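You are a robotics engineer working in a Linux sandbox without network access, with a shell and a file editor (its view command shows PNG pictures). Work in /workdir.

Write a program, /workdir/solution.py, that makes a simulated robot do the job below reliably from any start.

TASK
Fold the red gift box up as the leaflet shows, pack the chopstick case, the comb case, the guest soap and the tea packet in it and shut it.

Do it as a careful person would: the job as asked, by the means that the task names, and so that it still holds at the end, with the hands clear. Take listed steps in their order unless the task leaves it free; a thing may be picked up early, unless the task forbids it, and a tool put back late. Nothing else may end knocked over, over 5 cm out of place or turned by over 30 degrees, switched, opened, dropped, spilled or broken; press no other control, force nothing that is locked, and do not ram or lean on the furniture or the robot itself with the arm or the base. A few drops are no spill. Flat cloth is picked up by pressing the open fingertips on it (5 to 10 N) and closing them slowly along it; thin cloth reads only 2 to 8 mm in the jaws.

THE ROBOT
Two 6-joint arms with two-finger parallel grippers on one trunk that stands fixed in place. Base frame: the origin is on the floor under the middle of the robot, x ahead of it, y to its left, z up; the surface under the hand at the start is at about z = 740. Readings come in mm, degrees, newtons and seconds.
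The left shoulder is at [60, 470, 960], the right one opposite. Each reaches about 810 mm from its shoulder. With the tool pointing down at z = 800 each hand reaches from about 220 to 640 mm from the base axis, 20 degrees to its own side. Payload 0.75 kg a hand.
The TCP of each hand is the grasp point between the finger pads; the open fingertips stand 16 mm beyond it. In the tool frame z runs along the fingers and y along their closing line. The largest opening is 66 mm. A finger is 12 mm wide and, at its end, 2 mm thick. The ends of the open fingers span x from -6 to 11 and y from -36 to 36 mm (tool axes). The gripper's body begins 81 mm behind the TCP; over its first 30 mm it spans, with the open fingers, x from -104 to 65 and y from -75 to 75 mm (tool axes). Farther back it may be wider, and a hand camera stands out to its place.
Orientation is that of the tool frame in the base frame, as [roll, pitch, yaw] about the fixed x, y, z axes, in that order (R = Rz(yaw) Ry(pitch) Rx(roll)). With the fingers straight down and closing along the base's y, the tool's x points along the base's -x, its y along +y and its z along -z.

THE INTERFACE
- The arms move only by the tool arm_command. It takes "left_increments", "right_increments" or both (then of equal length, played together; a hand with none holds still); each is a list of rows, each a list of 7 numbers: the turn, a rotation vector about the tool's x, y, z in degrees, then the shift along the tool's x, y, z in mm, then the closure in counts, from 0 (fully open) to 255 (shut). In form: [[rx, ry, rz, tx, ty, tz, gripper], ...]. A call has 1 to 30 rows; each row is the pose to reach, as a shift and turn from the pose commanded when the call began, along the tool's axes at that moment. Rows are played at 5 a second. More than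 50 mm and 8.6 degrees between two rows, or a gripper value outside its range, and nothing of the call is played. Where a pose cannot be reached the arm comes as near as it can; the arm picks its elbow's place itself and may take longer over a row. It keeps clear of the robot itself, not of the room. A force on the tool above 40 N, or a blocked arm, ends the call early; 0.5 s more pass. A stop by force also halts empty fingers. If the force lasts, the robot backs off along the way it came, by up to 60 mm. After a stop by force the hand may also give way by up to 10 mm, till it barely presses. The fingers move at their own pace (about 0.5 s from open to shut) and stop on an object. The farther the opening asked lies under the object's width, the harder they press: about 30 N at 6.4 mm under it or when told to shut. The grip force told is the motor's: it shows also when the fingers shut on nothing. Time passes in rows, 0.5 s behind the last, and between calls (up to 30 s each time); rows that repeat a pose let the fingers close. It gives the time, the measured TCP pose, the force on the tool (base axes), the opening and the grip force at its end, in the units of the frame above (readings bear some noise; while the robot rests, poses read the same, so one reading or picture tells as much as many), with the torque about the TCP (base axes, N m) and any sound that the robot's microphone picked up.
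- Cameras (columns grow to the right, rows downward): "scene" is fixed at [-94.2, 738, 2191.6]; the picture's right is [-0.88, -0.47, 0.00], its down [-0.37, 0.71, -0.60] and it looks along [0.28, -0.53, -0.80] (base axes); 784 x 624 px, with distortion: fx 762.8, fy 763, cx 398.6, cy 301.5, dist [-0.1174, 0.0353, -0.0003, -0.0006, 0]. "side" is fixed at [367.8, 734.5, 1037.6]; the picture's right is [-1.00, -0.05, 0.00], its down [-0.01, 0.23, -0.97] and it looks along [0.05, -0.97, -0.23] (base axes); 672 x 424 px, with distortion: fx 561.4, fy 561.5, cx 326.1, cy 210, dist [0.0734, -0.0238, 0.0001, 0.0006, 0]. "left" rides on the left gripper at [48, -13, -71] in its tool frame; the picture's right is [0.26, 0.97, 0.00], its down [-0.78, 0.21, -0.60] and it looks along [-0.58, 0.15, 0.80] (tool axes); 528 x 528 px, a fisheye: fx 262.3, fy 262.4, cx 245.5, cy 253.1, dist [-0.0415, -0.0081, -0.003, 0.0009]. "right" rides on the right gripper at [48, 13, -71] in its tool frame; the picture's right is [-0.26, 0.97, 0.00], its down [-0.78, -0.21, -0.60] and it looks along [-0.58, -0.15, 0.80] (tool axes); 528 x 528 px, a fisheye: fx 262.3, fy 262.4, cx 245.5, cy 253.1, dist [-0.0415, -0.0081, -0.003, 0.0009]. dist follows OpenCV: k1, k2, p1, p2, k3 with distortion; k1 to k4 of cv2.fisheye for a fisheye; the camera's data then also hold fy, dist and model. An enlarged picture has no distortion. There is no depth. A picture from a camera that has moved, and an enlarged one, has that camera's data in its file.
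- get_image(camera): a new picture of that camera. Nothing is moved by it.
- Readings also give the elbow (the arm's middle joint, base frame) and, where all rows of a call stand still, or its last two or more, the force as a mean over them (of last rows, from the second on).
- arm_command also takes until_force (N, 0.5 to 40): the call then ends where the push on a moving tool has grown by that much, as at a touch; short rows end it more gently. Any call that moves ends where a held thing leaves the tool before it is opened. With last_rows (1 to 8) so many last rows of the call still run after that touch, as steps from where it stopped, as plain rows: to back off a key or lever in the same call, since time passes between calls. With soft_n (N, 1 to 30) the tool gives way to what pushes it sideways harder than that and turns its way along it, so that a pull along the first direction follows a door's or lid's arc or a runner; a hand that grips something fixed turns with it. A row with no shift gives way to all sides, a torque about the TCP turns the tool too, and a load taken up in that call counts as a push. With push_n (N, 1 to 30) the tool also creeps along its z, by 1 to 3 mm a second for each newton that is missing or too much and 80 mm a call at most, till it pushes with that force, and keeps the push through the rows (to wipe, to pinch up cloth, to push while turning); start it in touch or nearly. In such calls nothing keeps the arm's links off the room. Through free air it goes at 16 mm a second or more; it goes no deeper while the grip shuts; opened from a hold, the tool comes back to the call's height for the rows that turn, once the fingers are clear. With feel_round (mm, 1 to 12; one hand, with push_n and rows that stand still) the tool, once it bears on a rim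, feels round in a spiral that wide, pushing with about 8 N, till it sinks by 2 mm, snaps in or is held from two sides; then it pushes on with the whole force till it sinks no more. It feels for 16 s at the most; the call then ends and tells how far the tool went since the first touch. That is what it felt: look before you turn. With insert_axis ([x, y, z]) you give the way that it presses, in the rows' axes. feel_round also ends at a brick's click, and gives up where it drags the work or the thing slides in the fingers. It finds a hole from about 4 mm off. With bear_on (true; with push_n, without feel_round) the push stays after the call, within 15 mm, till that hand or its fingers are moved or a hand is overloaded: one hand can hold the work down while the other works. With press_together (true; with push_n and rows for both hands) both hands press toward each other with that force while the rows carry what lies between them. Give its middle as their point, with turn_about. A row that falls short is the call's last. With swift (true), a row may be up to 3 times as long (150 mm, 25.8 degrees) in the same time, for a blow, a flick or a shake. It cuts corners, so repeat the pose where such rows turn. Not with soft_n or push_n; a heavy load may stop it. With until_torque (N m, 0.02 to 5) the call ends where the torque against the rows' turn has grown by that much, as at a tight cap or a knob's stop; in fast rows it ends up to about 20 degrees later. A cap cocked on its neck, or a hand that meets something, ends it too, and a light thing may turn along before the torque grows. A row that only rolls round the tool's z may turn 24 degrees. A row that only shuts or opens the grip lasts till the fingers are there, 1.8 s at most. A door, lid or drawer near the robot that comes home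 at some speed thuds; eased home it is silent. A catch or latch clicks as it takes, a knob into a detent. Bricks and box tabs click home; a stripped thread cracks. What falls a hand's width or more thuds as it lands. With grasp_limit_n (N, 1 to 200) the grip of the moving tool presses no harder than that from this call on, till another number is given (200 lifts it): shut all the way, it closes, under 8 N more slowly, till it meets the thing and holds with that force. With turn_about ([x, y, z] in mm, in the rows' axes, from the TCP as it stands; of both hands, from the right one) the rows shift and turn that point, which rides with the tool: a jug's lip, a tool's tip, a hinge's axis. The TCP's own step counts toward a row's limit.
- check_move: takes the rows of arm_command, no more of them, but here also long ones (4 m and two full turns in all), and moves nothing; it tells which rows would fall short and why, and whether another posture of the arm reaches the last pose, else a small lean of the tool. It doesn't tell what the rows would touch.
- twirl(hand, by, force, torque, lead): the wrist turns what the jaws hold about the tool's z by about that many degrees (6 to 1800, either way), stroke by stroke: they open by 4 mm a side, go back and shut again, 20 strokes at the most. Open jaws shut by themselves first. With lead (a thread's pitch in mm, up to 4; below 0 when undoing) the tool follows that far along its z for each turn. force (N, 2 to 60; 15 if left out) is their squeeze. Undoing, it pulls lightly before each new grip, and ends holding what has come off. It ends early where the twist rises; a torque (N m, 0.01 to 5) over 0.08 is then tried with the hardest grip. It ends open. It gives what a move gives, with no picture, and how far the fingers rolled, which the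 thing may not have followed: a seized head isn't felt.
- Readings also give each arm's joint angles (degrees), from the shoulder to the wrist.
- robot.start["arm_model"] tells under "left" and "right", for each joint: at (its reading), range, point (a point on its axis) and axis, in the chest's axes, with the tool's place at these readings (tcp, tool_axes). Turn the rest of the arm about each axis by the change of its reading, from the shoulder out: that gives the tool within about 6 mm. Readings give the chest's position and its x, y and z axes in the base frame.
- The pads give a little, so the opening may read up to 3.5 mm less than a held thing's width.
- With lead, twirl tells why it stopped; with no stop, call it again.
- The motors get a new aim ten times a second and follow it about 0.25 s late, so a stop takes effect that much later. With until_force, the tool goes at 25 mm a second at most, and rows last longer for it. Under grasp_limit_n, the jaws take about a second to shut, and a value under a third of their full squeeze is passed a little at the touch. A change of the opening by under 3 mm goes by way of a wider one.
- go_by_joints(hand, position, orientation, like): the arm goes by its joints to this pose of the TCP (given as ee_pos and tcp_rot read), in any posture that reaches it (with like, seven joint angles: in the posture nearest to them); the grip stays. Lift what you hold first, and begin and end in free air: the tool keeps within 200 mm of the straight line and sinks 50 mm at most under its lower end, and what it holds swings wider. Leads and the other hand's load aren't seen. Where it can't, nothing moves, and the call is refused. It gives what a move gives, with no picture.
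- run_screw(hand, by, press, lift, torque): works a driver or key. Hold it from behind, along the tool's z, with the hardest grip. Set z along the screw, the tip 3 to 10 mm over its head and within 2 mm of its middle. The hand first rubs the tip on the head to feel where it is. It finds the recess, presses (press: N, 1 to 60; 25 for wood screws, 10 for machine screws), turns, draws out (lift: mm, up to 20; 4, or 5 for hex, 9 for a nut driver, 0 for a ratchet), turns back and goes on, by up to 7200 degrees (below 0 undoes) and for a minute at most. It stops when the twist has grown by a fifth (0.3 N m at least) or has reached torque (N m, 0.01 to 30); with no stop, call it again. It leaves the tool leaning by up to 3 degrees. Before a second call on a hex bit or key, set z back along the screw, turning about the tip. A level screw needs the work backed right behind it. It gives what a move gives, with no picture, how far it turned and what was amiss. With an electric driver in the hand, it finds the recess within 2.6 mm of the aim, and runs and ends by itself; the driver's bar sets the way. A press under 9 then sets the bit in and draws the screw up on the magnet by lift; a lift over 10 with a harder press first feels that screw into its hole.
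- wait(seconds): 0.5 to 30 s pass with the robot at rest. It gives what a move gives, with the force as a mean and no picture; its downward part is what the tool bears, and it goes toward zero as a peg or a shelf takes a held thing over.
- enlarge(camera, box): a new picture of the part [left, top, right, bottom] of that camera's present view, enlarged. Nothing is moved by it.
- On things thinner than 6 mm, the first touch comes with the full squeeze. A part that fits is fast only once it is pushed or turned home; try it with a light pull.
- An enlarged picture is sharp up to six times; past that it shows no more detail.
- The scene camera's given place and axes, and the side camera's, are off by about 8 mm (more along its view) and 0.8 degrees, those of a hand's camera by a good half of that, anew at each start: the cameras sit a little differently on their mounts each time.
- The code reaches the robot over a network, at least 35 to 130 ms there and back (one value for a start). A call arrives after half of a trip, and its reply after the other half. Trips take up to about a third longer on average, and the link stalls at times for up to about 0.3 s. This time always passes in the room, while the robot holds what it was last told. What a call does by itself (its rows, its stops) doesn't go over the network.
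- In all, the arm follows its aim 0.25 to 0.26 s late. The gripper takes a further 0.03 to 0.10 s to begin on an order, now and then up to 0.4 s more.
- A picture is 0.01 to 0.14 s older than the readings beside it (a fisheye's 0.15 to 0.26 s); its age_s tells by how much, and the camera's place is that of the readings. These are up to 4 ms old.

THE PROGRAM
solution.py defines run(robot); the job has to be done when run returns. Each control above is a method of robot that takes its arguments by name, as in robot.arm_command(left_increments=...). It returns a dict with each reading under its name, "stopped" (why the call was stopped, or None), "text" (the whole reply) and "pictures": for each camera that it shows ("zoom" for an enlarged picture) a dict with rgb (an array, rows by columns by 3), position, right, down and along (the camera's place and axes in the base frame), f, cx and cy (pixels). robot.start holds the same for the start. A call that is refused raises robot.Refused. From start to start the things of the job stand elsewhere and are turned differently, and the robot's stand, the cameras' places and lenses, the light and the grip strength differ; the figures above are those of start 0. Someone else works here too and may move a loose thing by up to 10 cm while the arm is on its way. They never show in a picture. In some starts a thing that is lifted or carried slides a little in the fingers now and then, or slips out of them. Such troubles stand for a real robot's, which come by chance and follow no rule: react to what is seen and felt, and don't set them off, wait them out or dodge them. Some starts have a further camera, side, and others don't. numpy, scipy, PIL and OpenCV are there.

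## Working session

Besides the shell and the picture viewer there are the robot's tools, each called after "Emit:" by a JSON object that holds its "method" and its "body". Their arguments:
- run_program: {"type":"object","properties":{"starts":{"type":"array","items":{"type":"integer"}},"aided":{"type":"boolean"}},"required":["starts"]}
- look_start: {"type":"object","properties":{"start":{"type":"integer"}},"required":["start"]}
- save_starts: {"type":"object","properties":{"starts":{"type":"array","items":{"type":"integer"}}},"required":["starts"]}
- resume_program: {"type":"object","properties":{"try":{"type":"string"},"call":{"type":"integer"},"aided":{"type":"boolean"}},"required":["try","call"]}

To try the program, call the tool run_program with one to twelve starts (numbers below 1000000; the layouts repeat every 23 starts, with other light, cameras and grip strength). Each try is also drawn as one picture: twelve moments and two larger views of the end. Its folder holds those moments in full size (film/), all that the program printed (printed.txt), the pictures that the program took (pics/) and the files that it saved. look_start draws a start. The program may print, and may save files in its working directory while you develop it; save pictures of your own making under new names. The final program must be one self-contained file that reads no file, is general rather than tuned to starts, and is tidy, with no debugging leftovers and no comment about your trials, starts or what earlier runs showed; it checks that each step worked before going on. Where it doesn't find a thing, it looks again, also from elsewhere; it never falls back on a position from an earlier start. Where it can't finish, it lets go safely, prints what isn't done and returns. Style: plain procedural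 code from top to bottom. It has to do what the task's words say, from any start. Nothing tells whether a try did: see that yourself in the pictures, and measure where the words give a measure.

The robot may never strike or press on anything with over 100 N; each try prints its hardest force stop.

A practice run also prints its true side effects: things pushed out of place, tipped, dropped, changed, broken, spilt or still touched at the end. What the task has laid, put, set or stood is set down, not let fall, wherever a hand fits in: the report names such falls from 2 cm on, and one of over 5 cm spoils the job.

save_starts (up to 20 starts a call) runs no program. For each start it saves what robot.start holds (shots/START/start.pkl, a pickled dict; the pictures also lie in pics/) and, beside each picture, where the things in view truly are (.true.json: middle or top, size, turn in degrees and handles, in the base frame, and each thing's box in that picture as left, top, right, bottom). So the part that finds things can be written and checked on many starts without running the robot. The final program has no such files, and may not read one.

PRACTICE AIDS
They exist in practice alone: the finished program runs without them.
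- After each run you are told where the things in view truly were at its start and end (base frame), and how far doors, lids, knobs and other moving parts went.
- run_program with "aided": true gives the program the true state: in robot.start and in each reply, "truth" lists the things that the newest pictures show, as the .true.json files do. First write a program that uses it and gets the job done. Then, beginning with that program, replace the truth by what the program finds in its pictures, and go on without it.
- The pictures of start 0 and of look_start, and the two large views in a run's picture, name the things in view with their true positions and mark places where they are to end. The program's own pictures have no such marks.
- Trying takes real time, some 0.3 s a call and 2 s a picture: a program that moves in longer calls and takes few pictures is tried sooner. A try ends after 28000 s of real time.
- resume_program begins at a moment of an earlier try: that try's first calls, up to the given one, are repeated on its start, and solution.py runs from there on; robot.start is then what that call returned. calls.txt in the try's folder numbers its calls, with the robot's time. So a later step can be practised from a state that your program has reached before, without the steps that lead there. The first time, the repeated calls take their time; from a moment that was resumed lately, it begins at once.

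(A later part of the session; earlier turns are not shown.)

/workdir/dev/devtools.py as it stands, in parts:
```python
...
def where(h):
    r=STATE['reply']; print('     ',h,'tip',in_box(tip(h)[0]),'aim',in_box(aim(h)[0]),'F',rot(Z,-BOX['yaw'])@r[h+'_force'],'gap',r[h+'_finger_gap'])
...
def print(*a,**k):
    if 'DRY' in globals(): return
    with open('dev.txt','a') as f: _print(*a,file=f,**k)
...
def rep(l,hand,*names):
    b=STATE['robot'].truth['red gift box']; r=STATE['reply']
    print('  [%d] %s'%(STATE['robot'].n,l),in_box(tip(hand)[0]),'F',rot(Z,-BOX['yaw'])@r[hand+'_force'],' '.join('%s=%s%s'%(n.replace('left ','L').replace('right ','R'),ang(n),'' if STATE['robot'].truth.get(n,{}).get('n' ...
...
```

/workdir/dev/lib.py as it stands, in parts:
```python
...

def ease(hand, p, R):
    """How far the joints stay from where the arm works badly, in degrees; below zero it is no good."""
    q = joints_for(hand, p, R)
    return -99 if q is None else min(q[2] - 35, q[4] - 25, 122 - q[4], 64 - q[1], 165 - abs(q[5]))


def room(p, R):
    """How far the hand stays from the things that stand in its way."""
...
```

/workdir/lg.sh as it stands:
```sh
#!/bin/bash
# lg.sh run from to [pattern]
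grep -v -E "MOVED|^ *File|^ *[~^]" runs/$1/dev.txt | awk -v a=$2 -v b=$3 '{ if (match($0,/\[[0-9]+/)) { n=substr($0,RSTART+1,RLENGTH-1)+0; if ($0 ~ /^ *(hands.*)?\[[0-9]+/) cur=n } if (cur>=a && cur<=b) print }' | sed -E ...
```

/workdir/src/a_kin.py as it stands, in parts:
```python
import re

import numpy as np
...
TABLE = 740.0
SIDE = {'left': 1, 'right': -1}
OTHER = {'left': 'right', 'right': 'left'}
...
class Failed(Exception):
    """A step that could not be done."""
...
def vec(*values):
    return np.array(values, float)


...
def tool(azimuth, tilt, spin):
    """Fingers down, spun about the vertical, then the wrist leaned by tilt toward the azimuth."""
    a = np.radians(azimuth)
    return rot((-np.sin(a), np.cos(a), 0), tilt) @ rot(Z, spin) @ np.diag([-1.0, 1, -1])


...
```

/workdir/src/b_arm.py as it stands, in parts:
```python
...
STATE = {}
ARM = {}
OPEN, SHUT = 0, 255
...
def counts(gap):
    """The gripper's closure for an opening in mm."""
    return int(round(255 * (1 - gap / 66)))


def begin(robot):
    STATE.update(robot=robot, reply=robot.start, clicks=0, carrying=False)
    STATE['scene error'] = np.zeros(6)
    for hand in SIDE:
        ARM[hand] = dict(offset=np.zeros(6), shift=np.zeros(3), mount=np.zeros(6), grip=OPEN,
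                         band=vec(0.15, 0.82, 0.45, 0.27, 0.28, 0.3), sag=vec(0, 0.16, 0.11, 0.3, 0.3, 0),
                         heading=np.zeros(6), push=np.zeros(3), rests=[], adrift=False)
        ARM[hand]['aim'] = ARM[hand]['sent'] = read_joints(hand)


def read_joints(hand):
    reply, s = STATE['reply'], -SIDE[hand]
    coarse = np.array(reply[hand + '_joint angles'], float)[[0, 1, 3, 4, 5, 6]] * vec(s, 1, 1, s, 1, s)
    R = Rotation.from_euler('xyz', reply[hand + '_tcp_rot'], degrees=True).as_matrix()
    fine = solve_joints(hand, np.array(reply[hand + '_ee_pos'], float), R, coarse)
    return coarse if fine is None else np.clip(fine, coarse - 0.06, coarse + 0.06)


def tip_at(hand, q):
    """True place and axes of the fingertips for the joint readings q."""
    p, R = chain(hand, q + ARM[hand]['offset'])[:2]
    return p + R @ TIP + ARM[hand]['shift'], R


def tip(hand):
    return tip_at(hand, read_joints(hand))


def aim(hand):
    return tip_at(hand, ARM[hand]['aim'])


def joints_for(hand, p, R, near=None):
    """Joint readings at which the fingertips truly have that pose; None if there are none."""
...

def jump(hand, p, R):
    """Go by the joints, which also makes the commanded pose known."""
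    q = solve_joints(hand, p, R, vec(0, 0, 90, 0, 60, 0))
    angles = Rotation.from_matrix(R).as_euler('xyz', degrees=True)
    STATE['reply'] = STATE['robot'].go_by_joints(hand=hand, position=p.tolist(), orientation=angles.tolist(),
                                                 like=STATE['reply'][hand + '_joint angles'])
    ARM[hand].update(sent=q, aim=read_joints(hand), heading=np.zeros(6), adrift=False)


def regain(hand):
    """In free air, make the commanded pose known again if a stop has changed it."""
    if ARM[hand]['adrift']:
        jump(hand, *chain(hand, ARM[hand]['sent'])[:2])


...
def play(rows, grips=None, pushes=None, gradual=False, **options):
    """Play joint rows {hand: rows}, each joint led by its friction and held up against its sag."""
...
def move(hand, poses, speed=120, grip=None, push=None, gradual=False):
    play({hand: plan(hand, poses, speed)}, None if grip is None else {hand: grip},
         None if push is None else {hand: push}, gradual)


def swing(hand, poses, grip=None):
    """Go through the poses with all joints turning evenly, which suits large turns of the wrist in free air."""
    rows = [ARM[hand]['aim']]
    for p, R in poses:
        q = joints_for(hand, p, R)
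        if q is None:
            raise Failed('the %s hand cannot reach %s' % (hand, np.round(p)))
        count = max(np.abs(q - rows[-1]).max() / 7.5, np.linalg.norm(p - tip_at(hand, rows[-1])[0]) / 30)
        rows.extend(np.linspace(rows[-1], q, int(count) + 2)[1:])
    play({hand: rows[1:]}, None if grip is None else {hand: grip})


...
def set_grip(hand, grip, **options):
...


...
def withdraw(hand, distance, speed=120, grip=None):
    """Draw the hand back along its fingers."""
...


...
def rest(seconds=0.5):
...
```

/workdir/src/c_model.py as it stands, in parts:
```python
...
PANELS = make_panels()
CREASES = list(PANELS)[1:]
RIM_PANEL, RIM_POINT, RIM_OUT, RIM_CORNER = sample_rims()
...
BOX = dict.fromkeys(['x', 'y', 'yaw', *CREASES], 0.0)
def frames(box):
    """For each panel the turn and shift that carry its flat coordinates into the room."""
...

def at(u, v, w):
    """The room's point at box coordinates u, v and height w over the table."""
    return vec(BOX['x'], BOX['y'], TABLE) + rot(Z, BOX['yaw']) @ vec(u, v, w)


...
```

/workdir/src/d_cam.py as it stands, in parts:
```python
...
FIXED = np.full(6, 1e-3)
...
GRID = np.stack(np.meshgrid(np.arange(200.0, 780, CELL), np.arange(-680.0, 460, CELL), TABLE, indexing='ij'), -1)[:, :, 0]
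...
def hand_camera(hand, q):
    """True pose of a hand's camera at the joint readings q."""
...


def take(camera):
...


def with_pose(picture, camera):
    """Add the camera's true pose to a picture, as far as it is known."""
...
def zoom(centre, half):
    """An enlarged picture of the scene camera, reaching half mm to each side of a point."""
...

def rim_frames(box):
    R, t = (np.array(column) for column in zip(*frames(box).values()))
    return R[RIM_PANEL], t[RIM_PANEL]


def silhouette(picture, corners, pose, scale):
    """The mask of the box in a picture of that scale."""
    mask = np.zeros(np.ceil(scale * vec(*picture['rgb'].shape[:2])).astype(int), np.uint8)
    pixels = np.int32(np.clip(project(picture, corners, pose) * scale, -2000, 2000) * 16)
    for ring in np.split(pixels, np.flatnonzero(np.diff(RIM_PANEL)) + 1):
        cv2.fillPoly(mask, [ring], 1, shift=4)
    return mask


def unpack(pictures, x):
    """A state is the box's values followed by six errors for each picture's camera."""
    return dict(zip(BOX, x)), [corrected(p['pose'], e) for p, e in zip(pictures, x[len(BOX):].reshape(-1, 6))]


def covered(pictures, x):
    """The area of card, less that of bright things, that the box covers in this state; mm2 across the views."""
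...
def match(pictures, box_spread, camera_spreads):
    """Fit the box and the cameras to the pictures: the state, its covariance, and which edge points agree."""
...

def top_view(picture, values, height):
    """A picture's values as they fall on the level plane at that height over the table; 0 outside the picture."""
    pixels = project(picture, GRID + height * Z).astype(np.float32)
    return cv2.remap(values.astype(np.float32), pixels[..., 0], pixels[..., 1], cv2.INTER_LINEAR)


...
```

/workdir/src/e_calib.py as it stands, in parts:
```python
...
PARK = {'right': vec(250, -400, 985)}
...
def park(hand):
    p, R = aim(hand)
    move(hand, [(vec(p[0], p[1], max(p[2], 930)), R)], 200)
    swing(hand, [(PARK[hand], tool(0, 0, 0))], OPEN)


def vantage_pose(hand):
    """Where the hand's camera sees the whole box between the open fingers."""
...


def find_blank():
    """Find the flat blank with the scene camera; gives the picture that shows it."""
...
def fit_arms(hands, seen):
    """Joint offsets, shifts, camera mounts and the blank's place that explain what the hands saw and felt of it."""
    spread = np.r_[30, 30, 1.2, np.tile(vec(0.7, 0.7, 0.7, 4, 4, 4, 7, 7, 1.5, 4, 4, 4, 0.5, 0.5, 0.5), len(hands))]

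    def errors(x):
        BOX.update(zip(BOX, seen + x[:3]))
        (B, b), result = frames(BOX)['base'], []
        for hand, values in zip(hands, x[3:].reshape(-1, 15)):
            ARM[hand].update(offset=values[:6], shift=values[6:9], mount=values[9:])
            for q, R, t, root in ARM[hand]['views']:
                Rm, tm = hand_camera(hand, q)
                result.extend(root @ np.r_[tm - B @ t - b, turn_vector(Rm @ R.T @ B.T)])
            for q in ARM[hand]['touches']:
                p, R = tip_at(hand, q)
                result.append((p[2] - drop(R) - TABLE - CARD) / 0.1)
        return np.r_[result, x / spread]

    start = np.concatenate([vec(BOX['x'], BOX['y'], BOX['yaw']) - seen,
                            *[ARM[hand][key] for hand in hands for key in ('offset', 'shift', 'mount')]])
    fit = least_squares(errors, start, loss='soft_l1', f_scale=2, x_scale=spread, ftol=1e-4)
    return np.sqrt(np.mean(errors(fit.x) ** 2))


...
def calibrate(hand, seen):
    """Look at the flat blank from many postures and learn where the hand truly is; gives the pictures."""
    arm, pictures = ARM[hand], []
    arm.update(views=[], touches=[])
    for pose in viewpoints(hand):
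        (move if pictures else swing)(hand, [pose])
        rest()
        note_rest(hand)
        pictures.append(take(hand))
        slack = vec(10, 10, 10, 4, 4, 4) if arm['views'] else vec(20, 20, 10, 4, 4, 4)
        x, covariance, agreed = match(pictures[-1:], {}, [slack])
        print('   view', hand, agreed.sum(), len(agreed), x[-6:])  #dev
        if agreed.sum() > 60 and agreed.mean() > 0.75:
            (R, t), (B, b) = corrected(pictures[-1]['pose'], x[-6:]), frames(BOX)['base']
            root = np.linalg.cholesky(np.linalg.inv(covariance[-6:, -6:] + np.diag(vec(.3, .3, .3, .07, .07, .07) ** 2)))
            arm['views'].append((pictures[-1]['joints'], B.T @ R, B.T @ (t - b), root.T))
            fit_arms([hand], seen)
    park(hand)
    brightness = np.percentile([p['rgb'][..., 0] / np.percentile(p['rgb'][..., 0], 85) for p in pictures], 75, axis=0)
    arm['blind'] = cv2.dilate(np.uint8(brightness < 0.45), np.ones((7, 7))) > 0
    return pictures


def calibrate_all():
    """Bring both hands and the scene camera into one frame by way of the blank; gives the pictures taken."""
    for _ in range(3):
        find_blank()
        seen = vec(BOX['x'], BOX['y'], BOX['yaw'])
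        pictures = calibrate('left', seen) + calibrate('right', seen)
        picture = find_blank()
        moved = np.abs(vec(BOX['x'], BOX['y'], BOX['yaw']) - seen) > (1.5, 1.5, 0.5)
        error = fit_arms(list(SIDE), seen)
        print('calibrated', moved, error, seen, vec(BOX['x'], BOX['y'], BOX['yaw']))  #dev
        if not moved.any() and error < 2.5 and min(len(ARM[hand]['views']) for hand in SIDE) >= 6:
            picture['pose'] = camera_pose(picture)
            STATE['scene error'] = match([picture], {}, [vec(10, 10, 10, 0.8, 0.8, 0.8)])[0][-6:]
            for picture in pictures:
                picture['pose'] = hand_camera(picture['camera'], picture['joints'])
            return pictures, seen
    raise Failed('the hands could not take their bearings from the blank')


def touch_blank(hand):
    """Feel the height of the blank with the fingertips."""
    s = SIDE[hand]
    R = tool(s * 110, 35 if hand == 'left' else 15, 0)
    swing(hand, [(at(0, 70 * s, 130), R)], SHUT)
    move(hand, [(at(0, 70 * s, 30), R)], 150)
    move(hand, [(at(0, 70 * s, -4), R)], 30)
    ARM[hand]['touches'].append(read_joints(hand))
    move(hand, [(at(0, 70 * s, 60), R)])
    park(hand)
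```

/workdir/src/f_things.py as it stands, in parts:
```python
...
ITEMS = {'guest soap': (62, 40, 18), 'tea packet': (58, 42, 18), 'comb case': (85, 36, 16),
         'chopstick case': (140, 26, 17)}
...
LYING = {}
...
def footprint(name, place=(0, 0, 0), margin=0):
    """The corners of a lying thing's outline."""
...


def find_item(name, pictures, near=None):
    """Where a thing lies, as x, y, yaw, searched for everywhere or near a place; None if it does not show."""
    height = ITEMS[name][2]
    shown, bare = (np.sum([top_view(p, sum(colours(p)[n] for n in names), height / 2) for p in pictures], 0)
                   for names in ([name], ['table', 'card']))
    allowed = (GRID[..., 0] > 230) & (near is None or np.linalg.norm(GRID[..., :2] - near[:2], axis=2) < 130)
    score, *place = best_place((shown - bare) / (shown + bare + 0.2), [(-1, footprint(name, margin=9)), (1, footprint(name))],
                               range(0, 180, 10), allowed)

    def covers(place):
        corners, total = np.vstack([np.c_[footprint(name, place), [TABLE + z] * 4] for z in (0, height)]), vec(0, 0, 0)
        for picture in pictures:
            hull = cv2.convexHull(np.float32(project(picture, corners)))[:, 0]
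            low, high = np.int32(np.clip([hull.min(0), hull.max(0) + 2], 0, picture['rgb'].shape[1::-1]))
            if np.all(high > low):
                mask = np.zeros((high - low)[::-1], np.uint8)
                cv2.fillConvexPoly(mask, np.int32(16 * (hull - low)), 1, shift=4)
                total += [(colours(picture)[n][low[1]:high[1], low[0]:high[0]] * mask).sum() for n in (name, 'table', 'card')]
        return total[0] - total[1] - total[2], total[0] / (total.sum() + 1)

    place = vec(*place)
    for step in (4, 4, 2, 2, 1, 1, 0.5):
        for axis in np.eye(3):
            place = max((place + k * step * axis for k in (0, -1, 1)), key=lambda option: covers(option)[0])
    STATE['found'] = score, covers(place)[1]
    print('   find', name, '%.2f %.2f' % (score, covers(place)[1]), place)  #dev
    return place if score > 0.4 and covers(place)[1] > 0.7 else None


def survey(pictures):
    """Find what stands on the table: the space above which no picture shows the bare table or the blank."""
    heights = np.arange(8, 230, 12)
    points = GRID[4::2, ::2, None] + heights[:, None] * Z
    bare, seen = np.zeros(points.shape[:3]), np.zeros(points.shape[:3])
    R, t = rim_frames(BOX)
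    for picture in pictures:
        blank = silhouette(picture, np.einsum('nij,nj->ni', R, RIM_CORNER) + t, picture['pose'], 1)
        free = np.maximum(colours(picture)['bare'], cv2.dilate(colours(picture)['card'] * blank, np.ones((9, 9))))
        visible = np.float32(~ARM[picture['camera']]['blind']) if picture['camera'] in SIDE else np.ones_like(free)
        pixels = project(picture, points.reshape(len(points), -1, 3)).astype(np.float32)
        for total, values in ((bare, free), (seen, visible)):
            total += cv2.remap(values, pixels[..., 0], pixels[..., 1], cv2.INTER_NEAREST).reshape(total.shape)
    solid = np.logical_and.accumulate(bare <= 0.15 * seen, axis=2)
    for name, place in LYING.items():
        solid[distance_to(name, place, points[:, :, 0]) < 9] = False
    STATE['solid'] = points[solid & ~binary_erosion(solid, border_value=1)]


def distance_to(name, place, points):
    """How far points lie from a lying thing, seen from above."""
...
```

```bash
cd /workdir; cp -r src /tmp/src_060; python3 - <<'EOF'
import re
def sub(f,a,b,n=1):
    s=open(f).read(); assert s.count(a)>=1,(f,a); open(f,'w').write(s.replace(a,b) if n==0 else s.replace(a,b,n))
# ---- arm
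sub('src/b_arm.py','''def swing(hand, poses, grip=None):
    """Go through the poses with all joints turning evenly, which suits large turns of the wrist in free air."""
    rows = [ARM[hand]['aim']]
    for p, R in poses:
        q = joints_for(hand, p, R)
        if q is None:
            raise Failed('the %s hand cannot reach %s' % (hand, np.round(p)))
        count = max(np.abs(q - rows[-1]).max() / 7.5, np.linalg.norm(p - tip_at(hand, rows[-1])[0]) / 30)
        rows.extend(np.linspace(rows[-1], q, int(count) + 2)[1:])
    play({hand: rows[1:]}, None if grip is None else {hand: grip})
''','''def follow(hand, poses, speed):
    """Lead the fingertips through the poses against a load, making up each time for the lag that shows."""
    for p, R in poses:
        lag = aim(hand)[0] - tip(hand)[0]
        move(hand, [(p + lag * min(1, 16 / (np.linalg.norm(lag) + 1e-9)), R)], speed)
        rep('follow', hand, *STATE.get('watch', ()))  #dev


def even_rows(hand, poses):
    """Joint rows from here through the poses with all joints turning evenly; None if one is out of reach."""
    rows = [ARM[hand]['aim']]
    for p, R in poses:
        q = joints_for(hand, p, R)
        if q is None:
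            return None
        count = max(np.abs(q - rows[-1]).max() / 7.5, np.linalg.norm(p - tip_at(hand, rows[-1])[0]) / 30)
        rows.extend([*np.linspace(rows[-1], q, int(count) + 2)[1:], q])
    return rows


def swing(hand, p, R, grip):
    """Go to a pose high over the table, turning the wrist as far as that takes."""
    rows = even_rows(hand, [(p, R)])
    if rows is None:
        raise Failed('the %s hand cannot reach %s' % (hand, np.round(p)))
    play({hand: rows[1:]}, {hand: grip})
''')
sub('src/b_arm.py',"clicks=0, carrying=False)","clicks=0, carrying=None)")
sub('src/b_arm.py','''def jump(hand, p, R):''','''def ease(hand, p, R):
    """How far the joints stay from where the arm works badly, in degrees; below zero the pose is no good."""
    q = joints_for(hand, p, R)
    return -99 if q is None else min(q[2] - 35, q[4] - 22, 122 - q[4], 64 - q[1], 165 - abs(q[5]))


def jump(hand, p, R):''')
# ---- model
sub('src/c_model.py','''def at(u, v, w):''','''def rim_frames(box):
    R, t = (np.array(column) for column in zip(*frames(box).values()))
    return R[RIM_PANEL], t[RIM_PANEL]


def card_points(box):
    """Points spread over all the panels."""
    R, t = rim_frames(box)
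    middles = np.array([(*np.mean(panel[3], 0), 0) for panel in PANELS.values()])[RIM_PANEL]
    return np.vstack([(np.einsum('nij,nj->ni', R, middles + scale * (RIM_POINT - middles)) + t)[::step]
                      for scale, step in ((1, 2), (0.75, 5), (0.5, 7), (0.25, 11))])


def box_place():
    return vec(BOX['x'], BOX['y'], BOX['yaw'])


def at(u, v, w):''')
sub('src/d_cam.py','''def rim_frames(box):
    R, t = (np.array(column) for column in zip(*frames(box).values()))
    return R[RIM_PANEL], t[RIM_PANEL]


''','')
sub('src/d_cam.py','''def top_view(''','''def locate(pictures, loose):
    """Take the box's place and the angles of the loose creases from the pictures; False if they don't show it."""
    spread = {**dict.fromkeys(CREASES, 1.5), **dict.fromkeys(loose, 9), 'x': 8, 'y': 8, 'yaw': 3.5}
    slack = [vec(1.5, 1.5, 1.5, 0.3, 0.3, 0.3) if picture['camera'] in SIDE else FIXED for picture in pictures]
    before = np.r_[list(BOX.values()), np.zeros(6 * len(pictures))]
    x, _, agreed = match(pictures, spread, slack)
    if agreed.sum() < 80 or agreed.mean() < 0.65:
        shifts = itertools.product(range(-110, 111, 22), range(-110, 111, 22), range(-36, 37, 12))
        BOX.update(zip(BOX, max((before + np.pad(shift, (0, len(before) - 3)) for shift in shifts),
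                                key=lambda option: covered(pictures, option))))
        x, _, agreed = max((x, _, agreed), match(pictures, spread, slack), key=lambda fit: fit[2].sum())
    found = agreed.sum() >= 50 and agreed.mean() >= 0.5
    for name, old, new in zip(BOX, before, x):
        BOX[name] = new if found and name in ('x', 'y', 'yaw', *loose) else old
    looked(pictures, loose, before, x, agreed)  #dev
    return found


def top_view(''')
sub('src/a_kin.py','import re\n','import itertools\nimport re\n')
# ---- calibration
s=open('src/e_calib.py').read()
s=s.replace("swing(hand, [(PARK[hand], tool(0, 0, 0))], OPEN)","swing(hand, PARK[hand], tool(0, 0, 0), OPEN)")
s=s.replace("        (move if pictures else swing)(hand, [pose])\n","        if pictures:\n            move(hand, [pose])\n        else:\n            swing(hand, *pose, OPEN)\n")
s=s.replace("        print('   view', hand, agreed.sum(), len(agreed), x[-6:])  #dev\n","")
s=s.replace("vec(BOX['x'], BOX['y'], BOX['yaw'])","box_place()")
i=s.index('def calibrate_all')
s=s[:i]+'''def touch_blank(hand):
    """Feel the height of the blank with the fingertips."""
    s = SIDE[hand]
    R = tool(s * 110, 35 if hand == 'left' else 15, 0)
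    swing(hand, at(0, 70 * s, 130), R, SHUT)
    move(hand, [(at(0, 70 * s, 30), R)], 150)
    move(hand, [(at(0, 70 * s, -4), R)], 30)
    ARM[hand]['touches'].append(read_joints(hand))
    move(hand, [(at(0, 70 * s, 60), R)])
    park(hand)


def calibrate_all():
    """Bring both hands and the scene camera into one frame by way of the blank; gives the pictures taken."""
    for _ in range(3):
        find_blank()
        seen = box_place()
        pictures = calibrate('left', seen) + calibrate('right', seen)
        close_up = find_blank()
        moved = np.any(np.abs(box_place() - seen) > (1.5, 1.5, 0.5))
        if moved or min(len(ARM[hand]['views']) for hand in SIDE) < 6:
            continue
        pictures.append(take('scene'))
        for hand in SIDE:
            touch_blank(hand)
        if fit_arms(list(SIDE), seen) < 2.5:
            STATE['scene error'] = match([close_up], {}, [vec(10, 10, 10, 0.8, 0.8, 0.8)])[0][-6:]
            for picture in pictures[:-1]:
                picture['pose'] = hand_camera(picture['camera'], picture['joints'])
            with_pose(pictures[-1], 'scene')
            return pictures
    raise Failed('the hands could not take their bearings from the blank')
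'''
open('src/e_calib.py','w').write(s)
# ---- things
sub('src/f_things.py','''    STATE['found'] = score, covers(place)[1]
    print('   find', name, '%.2f %.2f' % (score, covers(place)[1]), place)  #dev
    return place if score > 0.4 and covers(place)[1] > 0.7 else None
''','''    found_item(name, pictures, score, covers(place)[1], place)  #dev
    least = (0.38, 0.5) if name == 'chopstick case' else (0.56, 0.7)
    return place if score > least[0] and covers(place)[1] > least[1] else None
''')
sub('src/f_things.py',"points = GRID[4::2, ::2, None] + heights[:, None] * Z","points = GRID[12::2, ::2, None] + heights[:, None] * Z")
sub('src/f_things.py','''        solid[distance_to(name, place, points[:, :, 0]) < 9] = False
''','''        solid[distance_to(name, place, points[:, :, 0]) < np.where(solid[:, :, 4], 9, 20)] = False
''')
EOF
cat > src/g_air.py <<'EOF'


# ---------------------------------------------------------------- finding a way through the air

# blocks that make up a hand: from and to along the tool's x, along its y, and behind the fingertips
HAND_PARTS = [(-23, 17, -76, 76, 88, 118), (-33, 27, -36, 36, 118, 235), (15, 62, -26, 26, 85, 112),
              (-113, -20, -23, 23, 115, 160)]
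HAND_CORNERS = vec((0, -33, 0), (0, 33, 0), *[(x, y, -d) for part in HAND_PARTS
                                              for x, y, d in itertools.product(part[:2], part[2:4], part[4:])])
ROBOT_PLATE = vec(*itertools.product([183], range(-600, 601, 12), (790, 832)))


def room(p, R, gap, points):
    """How far a hand, with what it carries, stays from the points; below zero they lie within it."""
    points = points[np.linalg.norm(points - (p - 100 * R[:, 2]), axis=1) < 190]
    x, y, d = ((points - p) @ R * (1, 1, -1)).T
    y, wide, thick = np.abs(y), np.interp(d, (0, 46, 66, 88), (5, 22, 28, 22)), np.interp(d, (0, 46, 66), (1.5, 22, 27))
    parts = [(-wide, wide, gap / 2, gap / 2 + thick, 0, 88), *HAND_PARTS]
    if STATE['carrying']:
        half = ITEMS[STATE['carrying']][0] / 2 + 12
        parts.append((-half, half, -gap / 2, gap / 2, -12, 15))
    least = 40
    for x0, x1, y0, y1, d0, d1 in parts:
        beyond = np.maximum([x0 - x, y0 - y, d0 - d], [x - x1, y - y1, d - d1])
        least = (np.linalg.norm(np.maximum(beyond, 0), axis=0) + np.minimum(beyond.max(0), 0)).min(initial=least)
    return least


def loose_things(but=None):
    """Points on the raised parts of the box and on the lying things."""
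    points = [card_points(BOX)]
    for name, place in LYING.items():
        if name != but:
            corners = np.c_[footprint(name, place), [TABLE + ITEMS[name][2]] * 4]
            points.append(np.linspace(corners, np.roll(corners, 1, 0), 12).reshape(-1, 3))
    points = np.vstack(points)
    return points[points[:, 2] > TABLE + 5]


def travel(hand, p, R, grip=None):
    """Go through the air to a pose, by the plainest of several ways that keeps well clear of everything."""
    grip = ARM[hand]['grip'] if grip is None else grip
    other, other_axes = aim(OTHER[hand])
    points = np.vstack([loose_things(STATE['carrying']), STATE['solid'], ROBOT_PLATE, other + HAND_CORNERS @ other_axes.T])

    def ways_out(p, R):
        back, aside = p - 70 * R[:, 2], 120 * SIDE[hand] * Y
        low, high = (np.maximum(p, (TABLE + height) * Z) * Z + p * (1, 1, 0) for height in (130, 260))
        return [[(q, R) for q in places] for places in ([], [back], [low], [back, back + aside], [low, low + aside], [high])]

    def lack(rows):
        poses = [tip_at(hand, q) for q in rows]
        gaps = np.linspace(STATE['reply'][hand + '_finger_gap'], 66 * (1 - grip / 255), len(rows))
        rooms = vec(*[min(room(p, R, gaps[0] if STATE['carrying'] else gap, points), p[2] + (HAND_CORNERS @ R[2]).min() - TABLE)
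                      for (p, R), gap in zip(poses, gaps)])
        gone = np.cumsum(vec(4, 4, 4, 2, 2, 1) @ np.abs(np.diff(rows, axis=0, prepend=rows[:1])).T)
        return (np.minimum(25, np.minimum(rooms[0] + 0.15 * gone, rooms[-1] + 0.15 * (gone[-1] - gone))) - rooms).max()

    ways = [even_rows(hand, out + into[::-1] + [(p, R)]) for out in ways_out(*aim(hand)) for into in ways_out(p, R)]
    best, least = None, np.inf
    for rows in sorted(filter(None, ways), key=len):
        missing = lack(rows)
        if missing < least - 1:
            best, least = rows, missing
        if least < 3:
            break
    travelled(hand, p, least, best)  #dev
    if best is None:
        raise Failed('the %s hand cannot reach %s' % (hand, np.round(p)))
    play({hand: best[1:]}, {hand: grip}, gradual=True)


def look(hand, *loose):
    """Find the box anew, with the angles of its loose creases; where it does not show, from farther off."""
    for offset in ((0, 0, 0), (-70, 30, 40), (70, 30, 40)):
        p, R = vantage_pose(hand)
        travel(hand, p + vec(1, SIDE[hand], 1) * offset, R, OPEN)
        regain(hand)
        rest()
        if locate([zoom(at(30, 0, 50), 270), take(hand)], loose):
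            return
    raise Failed('the box is not to be seen in the shape it should have')


def get_clear(hand):
    """After a stop, let go and draw the hand back."""
    STATE['carrying'] = None
    ARM[hand].update(aim=read_joints(hand), push=np.zeros(3))
    set_grip(hand, counts(min(66, STATE['reply'][hand + '_finger_gap'] + 12)), grasp_limit_n=200)
    withdraw(hand, 60, 60)


def achieve(what, hand, action, loose, done, tries=3):
    """Do something to the box and look; repeat that till the look shows it done."""
    for _ in range(tries):
        try:
            action()
        except Stopped as stop:
            print('stopped while trying to %s: %s' % (what, stop))
            get_clear(hand)
        look(hand, *loose)
        if done():
            return
        print('NOT DONE', what)  #dev
    raise Failed('could not ' + what)
EOF
grep -n "swing" src/*.py | cut -c1-160
```

```text
src/b_arm.py:205:def swing(hand, p, R, grip):
src/e_calib.py:25:    swing(hand, PARK[hand], tool(0, 0, 0), OPEN)
src/e_calib.py:92:            swing(hand, *pose, OPEN)
src/e_calib.py:113:    swing(hand, at(0, 70 * s, 130), R, SHUT)
src/h_fold.py:20:    """The step that has the fingertip on the inner wall while that swings about the slightly raised outer wall's end."""
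src/h_fold.py:26:    swing(hand, [flap_pose(hand, -150, 70, 3, 66)], OPEN)
src/h_fold.py:90:    """Take the lid's side between the open jaws and swing it far over, so that the back wall stays upright."""
src/h_fold.py:117:    swing('right', [(at(-60, -230, 150), lean(-90, 10, 0)), (p + way(-5, 0) - 60 * R[:, 2], R)], OPEN)
src/h_fold.py:133:    swing('right', [(at(-25, -70, 110), R)], 60)
src/h_fold.py:158:    swing(hand, [(p + 70 * Z, R)], SHUT)
src/h_fold.py:176:    swing('left', [(at(-20, 200, 110), lean(110, 25, 0))])
src/h_fold.py:181:    swing('left', [(on_wall(-1, 66, 45, 82, 10) + 60 * Z, R)])
src/h_fold.py:198:    swing(hand, [flap_pose(hand, -124, 95, 10, 66, 180)], OPEN)
src/i_pack.py:44:    swing(hand, [(vec(*p[:2], TABLE + 150), R)], OPEN)
src/i_pack.py:82:                swing(hand, way_in[:1])
src/j_lid.py:24:    swing(hand, [(at(-40, 200 * SIDE[hand], 130), R)], counts(30))
src/j_lid.py:47:    swing(hand, [(p + 50 * Z, R)], counts(50))
src/j_lid.py:70:    swing(hand, [(p + way(0, 40 * s, 50), R)], SHUT)
src/j_lid.py:99:    swing('right', [(p + way(40, -160, 60), R)], counts(40))
src/j_lid.py:113:    swing('left', [(p + way(10, 150, 30), R)], OPEN)
src/m_main.py:8:    swing(hand, [(at(-60, 190 * s, 130), lean(120 * s, 15, -60 * s))])
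```

```bash
cd /workdir; ./lg.sh 059_start33 0 400 | grep -v "^ *\[[0-9]*\] -\?[0-9]* [0-9]* \[" | head -90 | cut -c1-200
```

```text
CHECKPOINT take_bearings 2
left (8, np.float64(0.49023706268950235))
right (8, np.float64(0.7034559484713265))
[56 71s] flat | ([369, -85], 22, 0) 
left (8, np.float64(0.48934671984251576))
right (8, np.float64(0.8101581444688442))
CHECKPOINT place_blank 64
 hands say 376 -98 1.8 [72 104s] slid | ([374, -100], 3, 0) 
 hands say 379 -95 1.2 [80 112s] slid | ([379, -96], 2, 0) 
CHECKPOINT crease 80
[87 120s] look | ([380, -96], 2, 0) 
 [90] -125 -2 [-1.9 -193.6 1. ] F [-7.3 -4.8 10. ] Router=0.0 Rtop=0.6 Rinner=0.0 [380, -97] 2.0 0 gap 66.2
 [91] -115 -1 [-4.1 -186.3 1.5] F [5.3 -1.8 -4.9] Router=0.0 Rtop=0.6 Rinner=0.0 [380, -97] 2.0 0 gap 66.2
[104 138s] lifted | ([380, -97], 1, 0) Rinner=24 Router=13 Rtop=33
 [115] tip 50 [-35.1 -161.3 56.7] F [4.8 5.1 -4.2] front=49.9 Router=7.4 Rtop=61.6 Rinner=20.8 [358, -99, 784.0] 2.0 50 gap 1.0
[117 155s] tipped | ([358, -99, 784.0], 2, 50) front=50 Rinner=21 Router=8 Rtop=62
 [119] tip 22 [-11.5 -161.3 40.2] F [-6.5 -4.1 1.5] front=22.0 Router=9.1 Rtop=61.1 Rinner=19.5 [374, -98, 762.0] 2.0 22 gap 1.0
 [123] tip 0 [-0. -159.8 20.9] F [-7. -3.6 2.4] Router=9.5 Rtop=60.2 Rinner=19.8 [376, -97] 3.0 0 gap 1.0
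 [135] tip 74 [62.4 -161.9 60. ] F [-13.2 -6.1 0.2] back=67.9 Router=13.1 Rtop=58.5 Rinner=17.7 [416, -98, 800.0] 3.0 73 gap 0.8
[137 185s] tipped | ([416, -98, 800.0], 3, 73) back=68 lid=6 Rinner=18 Router=13 Rtop=58
 [139] tip 35 [24.1 -161.6 49. ] F [8.2 4. -3.6] back=34.5 Router=13.4 Rtop=58.6 Rinner=18.0 [385, -99, 773.0] 3.0 35 gap 0.8
 [143] tip 0 [0. -161. 19.8] F [1. 1.1 2.3] back=28.2 Router=8.0 Rtop=61.2 Rinner=20.2 [378, -98] 1.0 0 gap 0.8
CHECKPOINT raise_back 149
[153 211s] look | ([375, -99], 2, 0) Rinner=10 Router=3 Rtop=33
 [158] over [-51.9 -86.1 49.7] F [5.9 0.7 4. ] [375, -100] 2.0 0 gap 25.6
CHECKPOINT raise_front 161
[165 270s] look | ([376, -100], 2, 0) Rinner=10 Rtop=32
 [171] over [4. -26.5 32.3] F [-8.4 -6. 7.2] front=142.3 [381, -101] 3.0 0 gap 50.1
CHECKPOINT fold_left_ears 174
[178 321s] look | ([383, -101], 4, 0) Rinner=10 Rtop=32
[189 338s] look | ([384, -101], 4, 0) back=84 front=84 Rinner=10 Rtop=32
 [192] over [32.8 67.3 16.5] F [-5.3 7.6 4. ] Lback ear=146.3 back=78.5 [384, -101] 4.0 0 gap 0.0
 [195] out [20.2 181.9 67.7] F [5.4 -5.7 -6.3] Lback ear=88.2 [384, -100] 4.0 0 gap 0.0
[203 372s] look | ([385, -100], 4, 0) back=85 front=84 Rinner=10 Rtop=32
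 [207] over [-30.8 68. 17.8] F [-6.7 9.7 2.7] Lfront ear=146.8 front=78.0 [385, -100] 4.0 0 gap 0.0
 [210] out [-32. 147.9 86.9] F [4.6 -9.1 -3.9] Lfront ear=88.3 front=78.0 [385, -99] 4.0 0 gap 0.0
CHECKPOINT bend_left_flap 214
[218 409s] look | ([385, -99], 4, 0) back=85 front=84 Lfrontear=88 Rinner=10 Rtop=32
 [221] -125 -2 [-1.1 192.8 1.8] F [-7.7 10.5 7.5] Louter=0.1 Ltop=-1.0 Linner=1.0 [385, -99] 4.0 0 gap 65.8
 [222] -115 -1 [-3.8 184.2 1.6] F [-5.1 11.6 4. ] Louter=0.1 Ltop=-1.0 Linner=0.9 [385, -99] 4.0 0 gap 65.8
[235 429s] lifted | ([386, -99], 4, 0) front=84 Lbackear=88 Lfrontear=88 Linner=25 Louter=12 Ltop=31 Rtop=32
[243 437s] look | ([386, -99], 4, 0) back=85 front=84 Lfrontear=88 Linner=10 Rinner=10 Rtop=32
 [257] shut [-8.1 160.3 42.9] F [7.9 -13.3 -0.3] Louter=2.4 Ltop=75.5 Linner=9.8 [386, -99] 4.0 0 gap 0.7
CHECKPOINT roll_left 259
[261 464s] knee | ([386, -99], 4, 0) front=84 Lbackear=88 Lfrontear=88 Linner=10 Louter=19 Ltop=66 Rtop=32
 [274] 5 19 clicks 0 [-9.4 99.2 13.6] F [11.8 -23.3 -2.7] Louter=89.7 Ltop=75.3 Linner=105.1 [385, -99] 5.0 0 gap 5.4
 [275] 5 10 clicks 0 [-9.1 99.1 14. ] F [-7.6 12.6 19.5] Louter=90.0 Ltop=76.8 Linner=103.6 [385, -98] 5.0 0 gap 5.4
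 TEXT 277 heard: click, click
 [277] 3.5 19 clicks 2 [-10.3 100.2 10.6] F [10.9 -21.9 -10. ] Louter=89.5 Ltop=88.3 Linner=92.2 [384, -97] 5.0 0 gap 5.9
 [278] 3.5 10 clicks 2 [-10. 100. 9.8] F [-4.2 6.5 14.5] Louter=89.6 Ltop=88.3 Linner=92.2 [384, -97] 5.0 0 gap 6.1
CHECKPOINT fold_right_ears 279
[288 503s] look | ([410, 39], -1, 0) back=85 front=84 Lbackear=90 Lfrontear=90 Linner=92 Louter=90 Ltop=88 Rinner=9
 [291] over [34.5 -66.7 39. ] F [-6.1 -5.7 3.5] Rback ear=146.2 back=84.7 [411, 40] 0.0 0 gap 0.0
 [294] out [23.4 -176.7 91. ] F [6.9 4.2 -5.8] Rback ear=87.7 [412, 41] 0.0 0 gap 0.0
[298 529s] look | ([411, 41], 0, 0) back=85 front=84 Lbackear=90 Lfrontear=90 Linner=92 Louter=90 Ltop=89 Rinner=9
 [302] over [-30.6 -68. 17.2] F [-6.4 -7.5 2.2] Rfront ear=149.6 front=84.1 [412, 42] 0.0 0 gap 0.0
 [305] out [-29.6 -147.3 86.2] F [7.1 7.4 -4.3] Rfront ear=89.1 [411, 42] 0.0 0 gap 0.0
CHECKPOINT bend_right_flap 305
[309 559s] look | ([411, 42], 0, 0) back=85 front=84 Lbackear=90 Lfrontear=90 Linner=92 Louter=90 Ltop=89 Rfrontear=89 Rinner=9
 [323] shut [-7.6 -159.1 42.7] F [3.1 5.6 0.1] Router=3.0 Rtop=73.4 Rinner=10.8 [412, 44] -1.0 0 gap 0.9
CHECKPOINT roll_right 325
[327 585s] knee | ([412, 44], -1, 0) Lbackear=90 Lfrontear=90 Linner=91 Louter=90 Ltop=90 Rbackear=88 Rfrontear=89 Rinner=10 Router=16 Rtop=68
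 TEXT 340 heard: click, click
 [340] 5 19 clicks 2 [-8.3 -97.4 17.2] F [6.6 8.9 0.9] Router=89.5 Rtop=89.9 Rinner=90.6 [413, 44, 742.0] 0.0 0 gap 6.2
 [341] 5 10 clicks 2 [-9.4 -97.6 7. ] F [-2.8 -1.9 7.5] Router=89.5 Rtop=90.1 Rinner=90.3 [412, 44] 0.0 0 gap 6.5
CHECKPOINT bring_near 342
[349 620s] look | ([410, 42], 1, 0) back=85 front=85 Lfrontear=90 Ltop=90 Rbackear=90 Rfrontear=90 Rinner=90 Router=90 Rtop=90
[358 633s] look | ([348, -47], 0, 0) Ltop=90 Rbackear=90 Rfrontear=90 Rinner=90 Router=90 Rtop=90
CHECKPOINT pack_all 358
[362 633s] items | ([348, -47], 0, 0) Ltop=90 Rbackear=90 Rfrontear=90 Rinner=90 Router=90 Rtop=90
[366 636s] look | ([348, -47], 0, 0) Lfrontear=90 Linner=90 Louter=90 Ltop=90 Rfrontear=90 Rinner=90 Router=90 Rtop=90
[370 636s] items | ([348, -47], 0, 0) Lfrontear=90 Linner=90 Louter=90 Ltop=90 Rfrontear=90 Rinner=90 Router=90 Rtop=90
tea packet right 0.0 [21.4 63.7 41.3 1.8 74.9 -14.3] [55.2 41.9 85. -3.5 59.8 -122.6]
 [375] took [252.3 -209.8 3. ] F [1.8 0.8 1.6] [348, -47] 0.0 0 gap 40.6
 [382] down [-9.4 -51.6 8.9] F [0. 1.4 7.5] [348, -47] 0.0 0 gap 40.6
[388 675s] look | ([348, -47], 0, 0) Lfrontear=90 Linner=90 Louter=90 Ltop=90 Rfrontear=90 Rinner=90 Router=90 Rtop=90
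[392 675s] items | ([348, -47], 0, 0) Lfrontear=90 Linner=90 Louter=90 Ltop=90 Rfrontear=90 Rinner=90 Router=90 Rtop=90
comb case right 0.0 [1.5 22.9 124.2 1.8 32.9 134.8] [56.6 44.8 79.1 1.8 56. -124.1]
 [398] took [43. -408.9 2.8] F [-0.3 0.5 3.6] [348, -47] 0.0 0 gap 34.8
```

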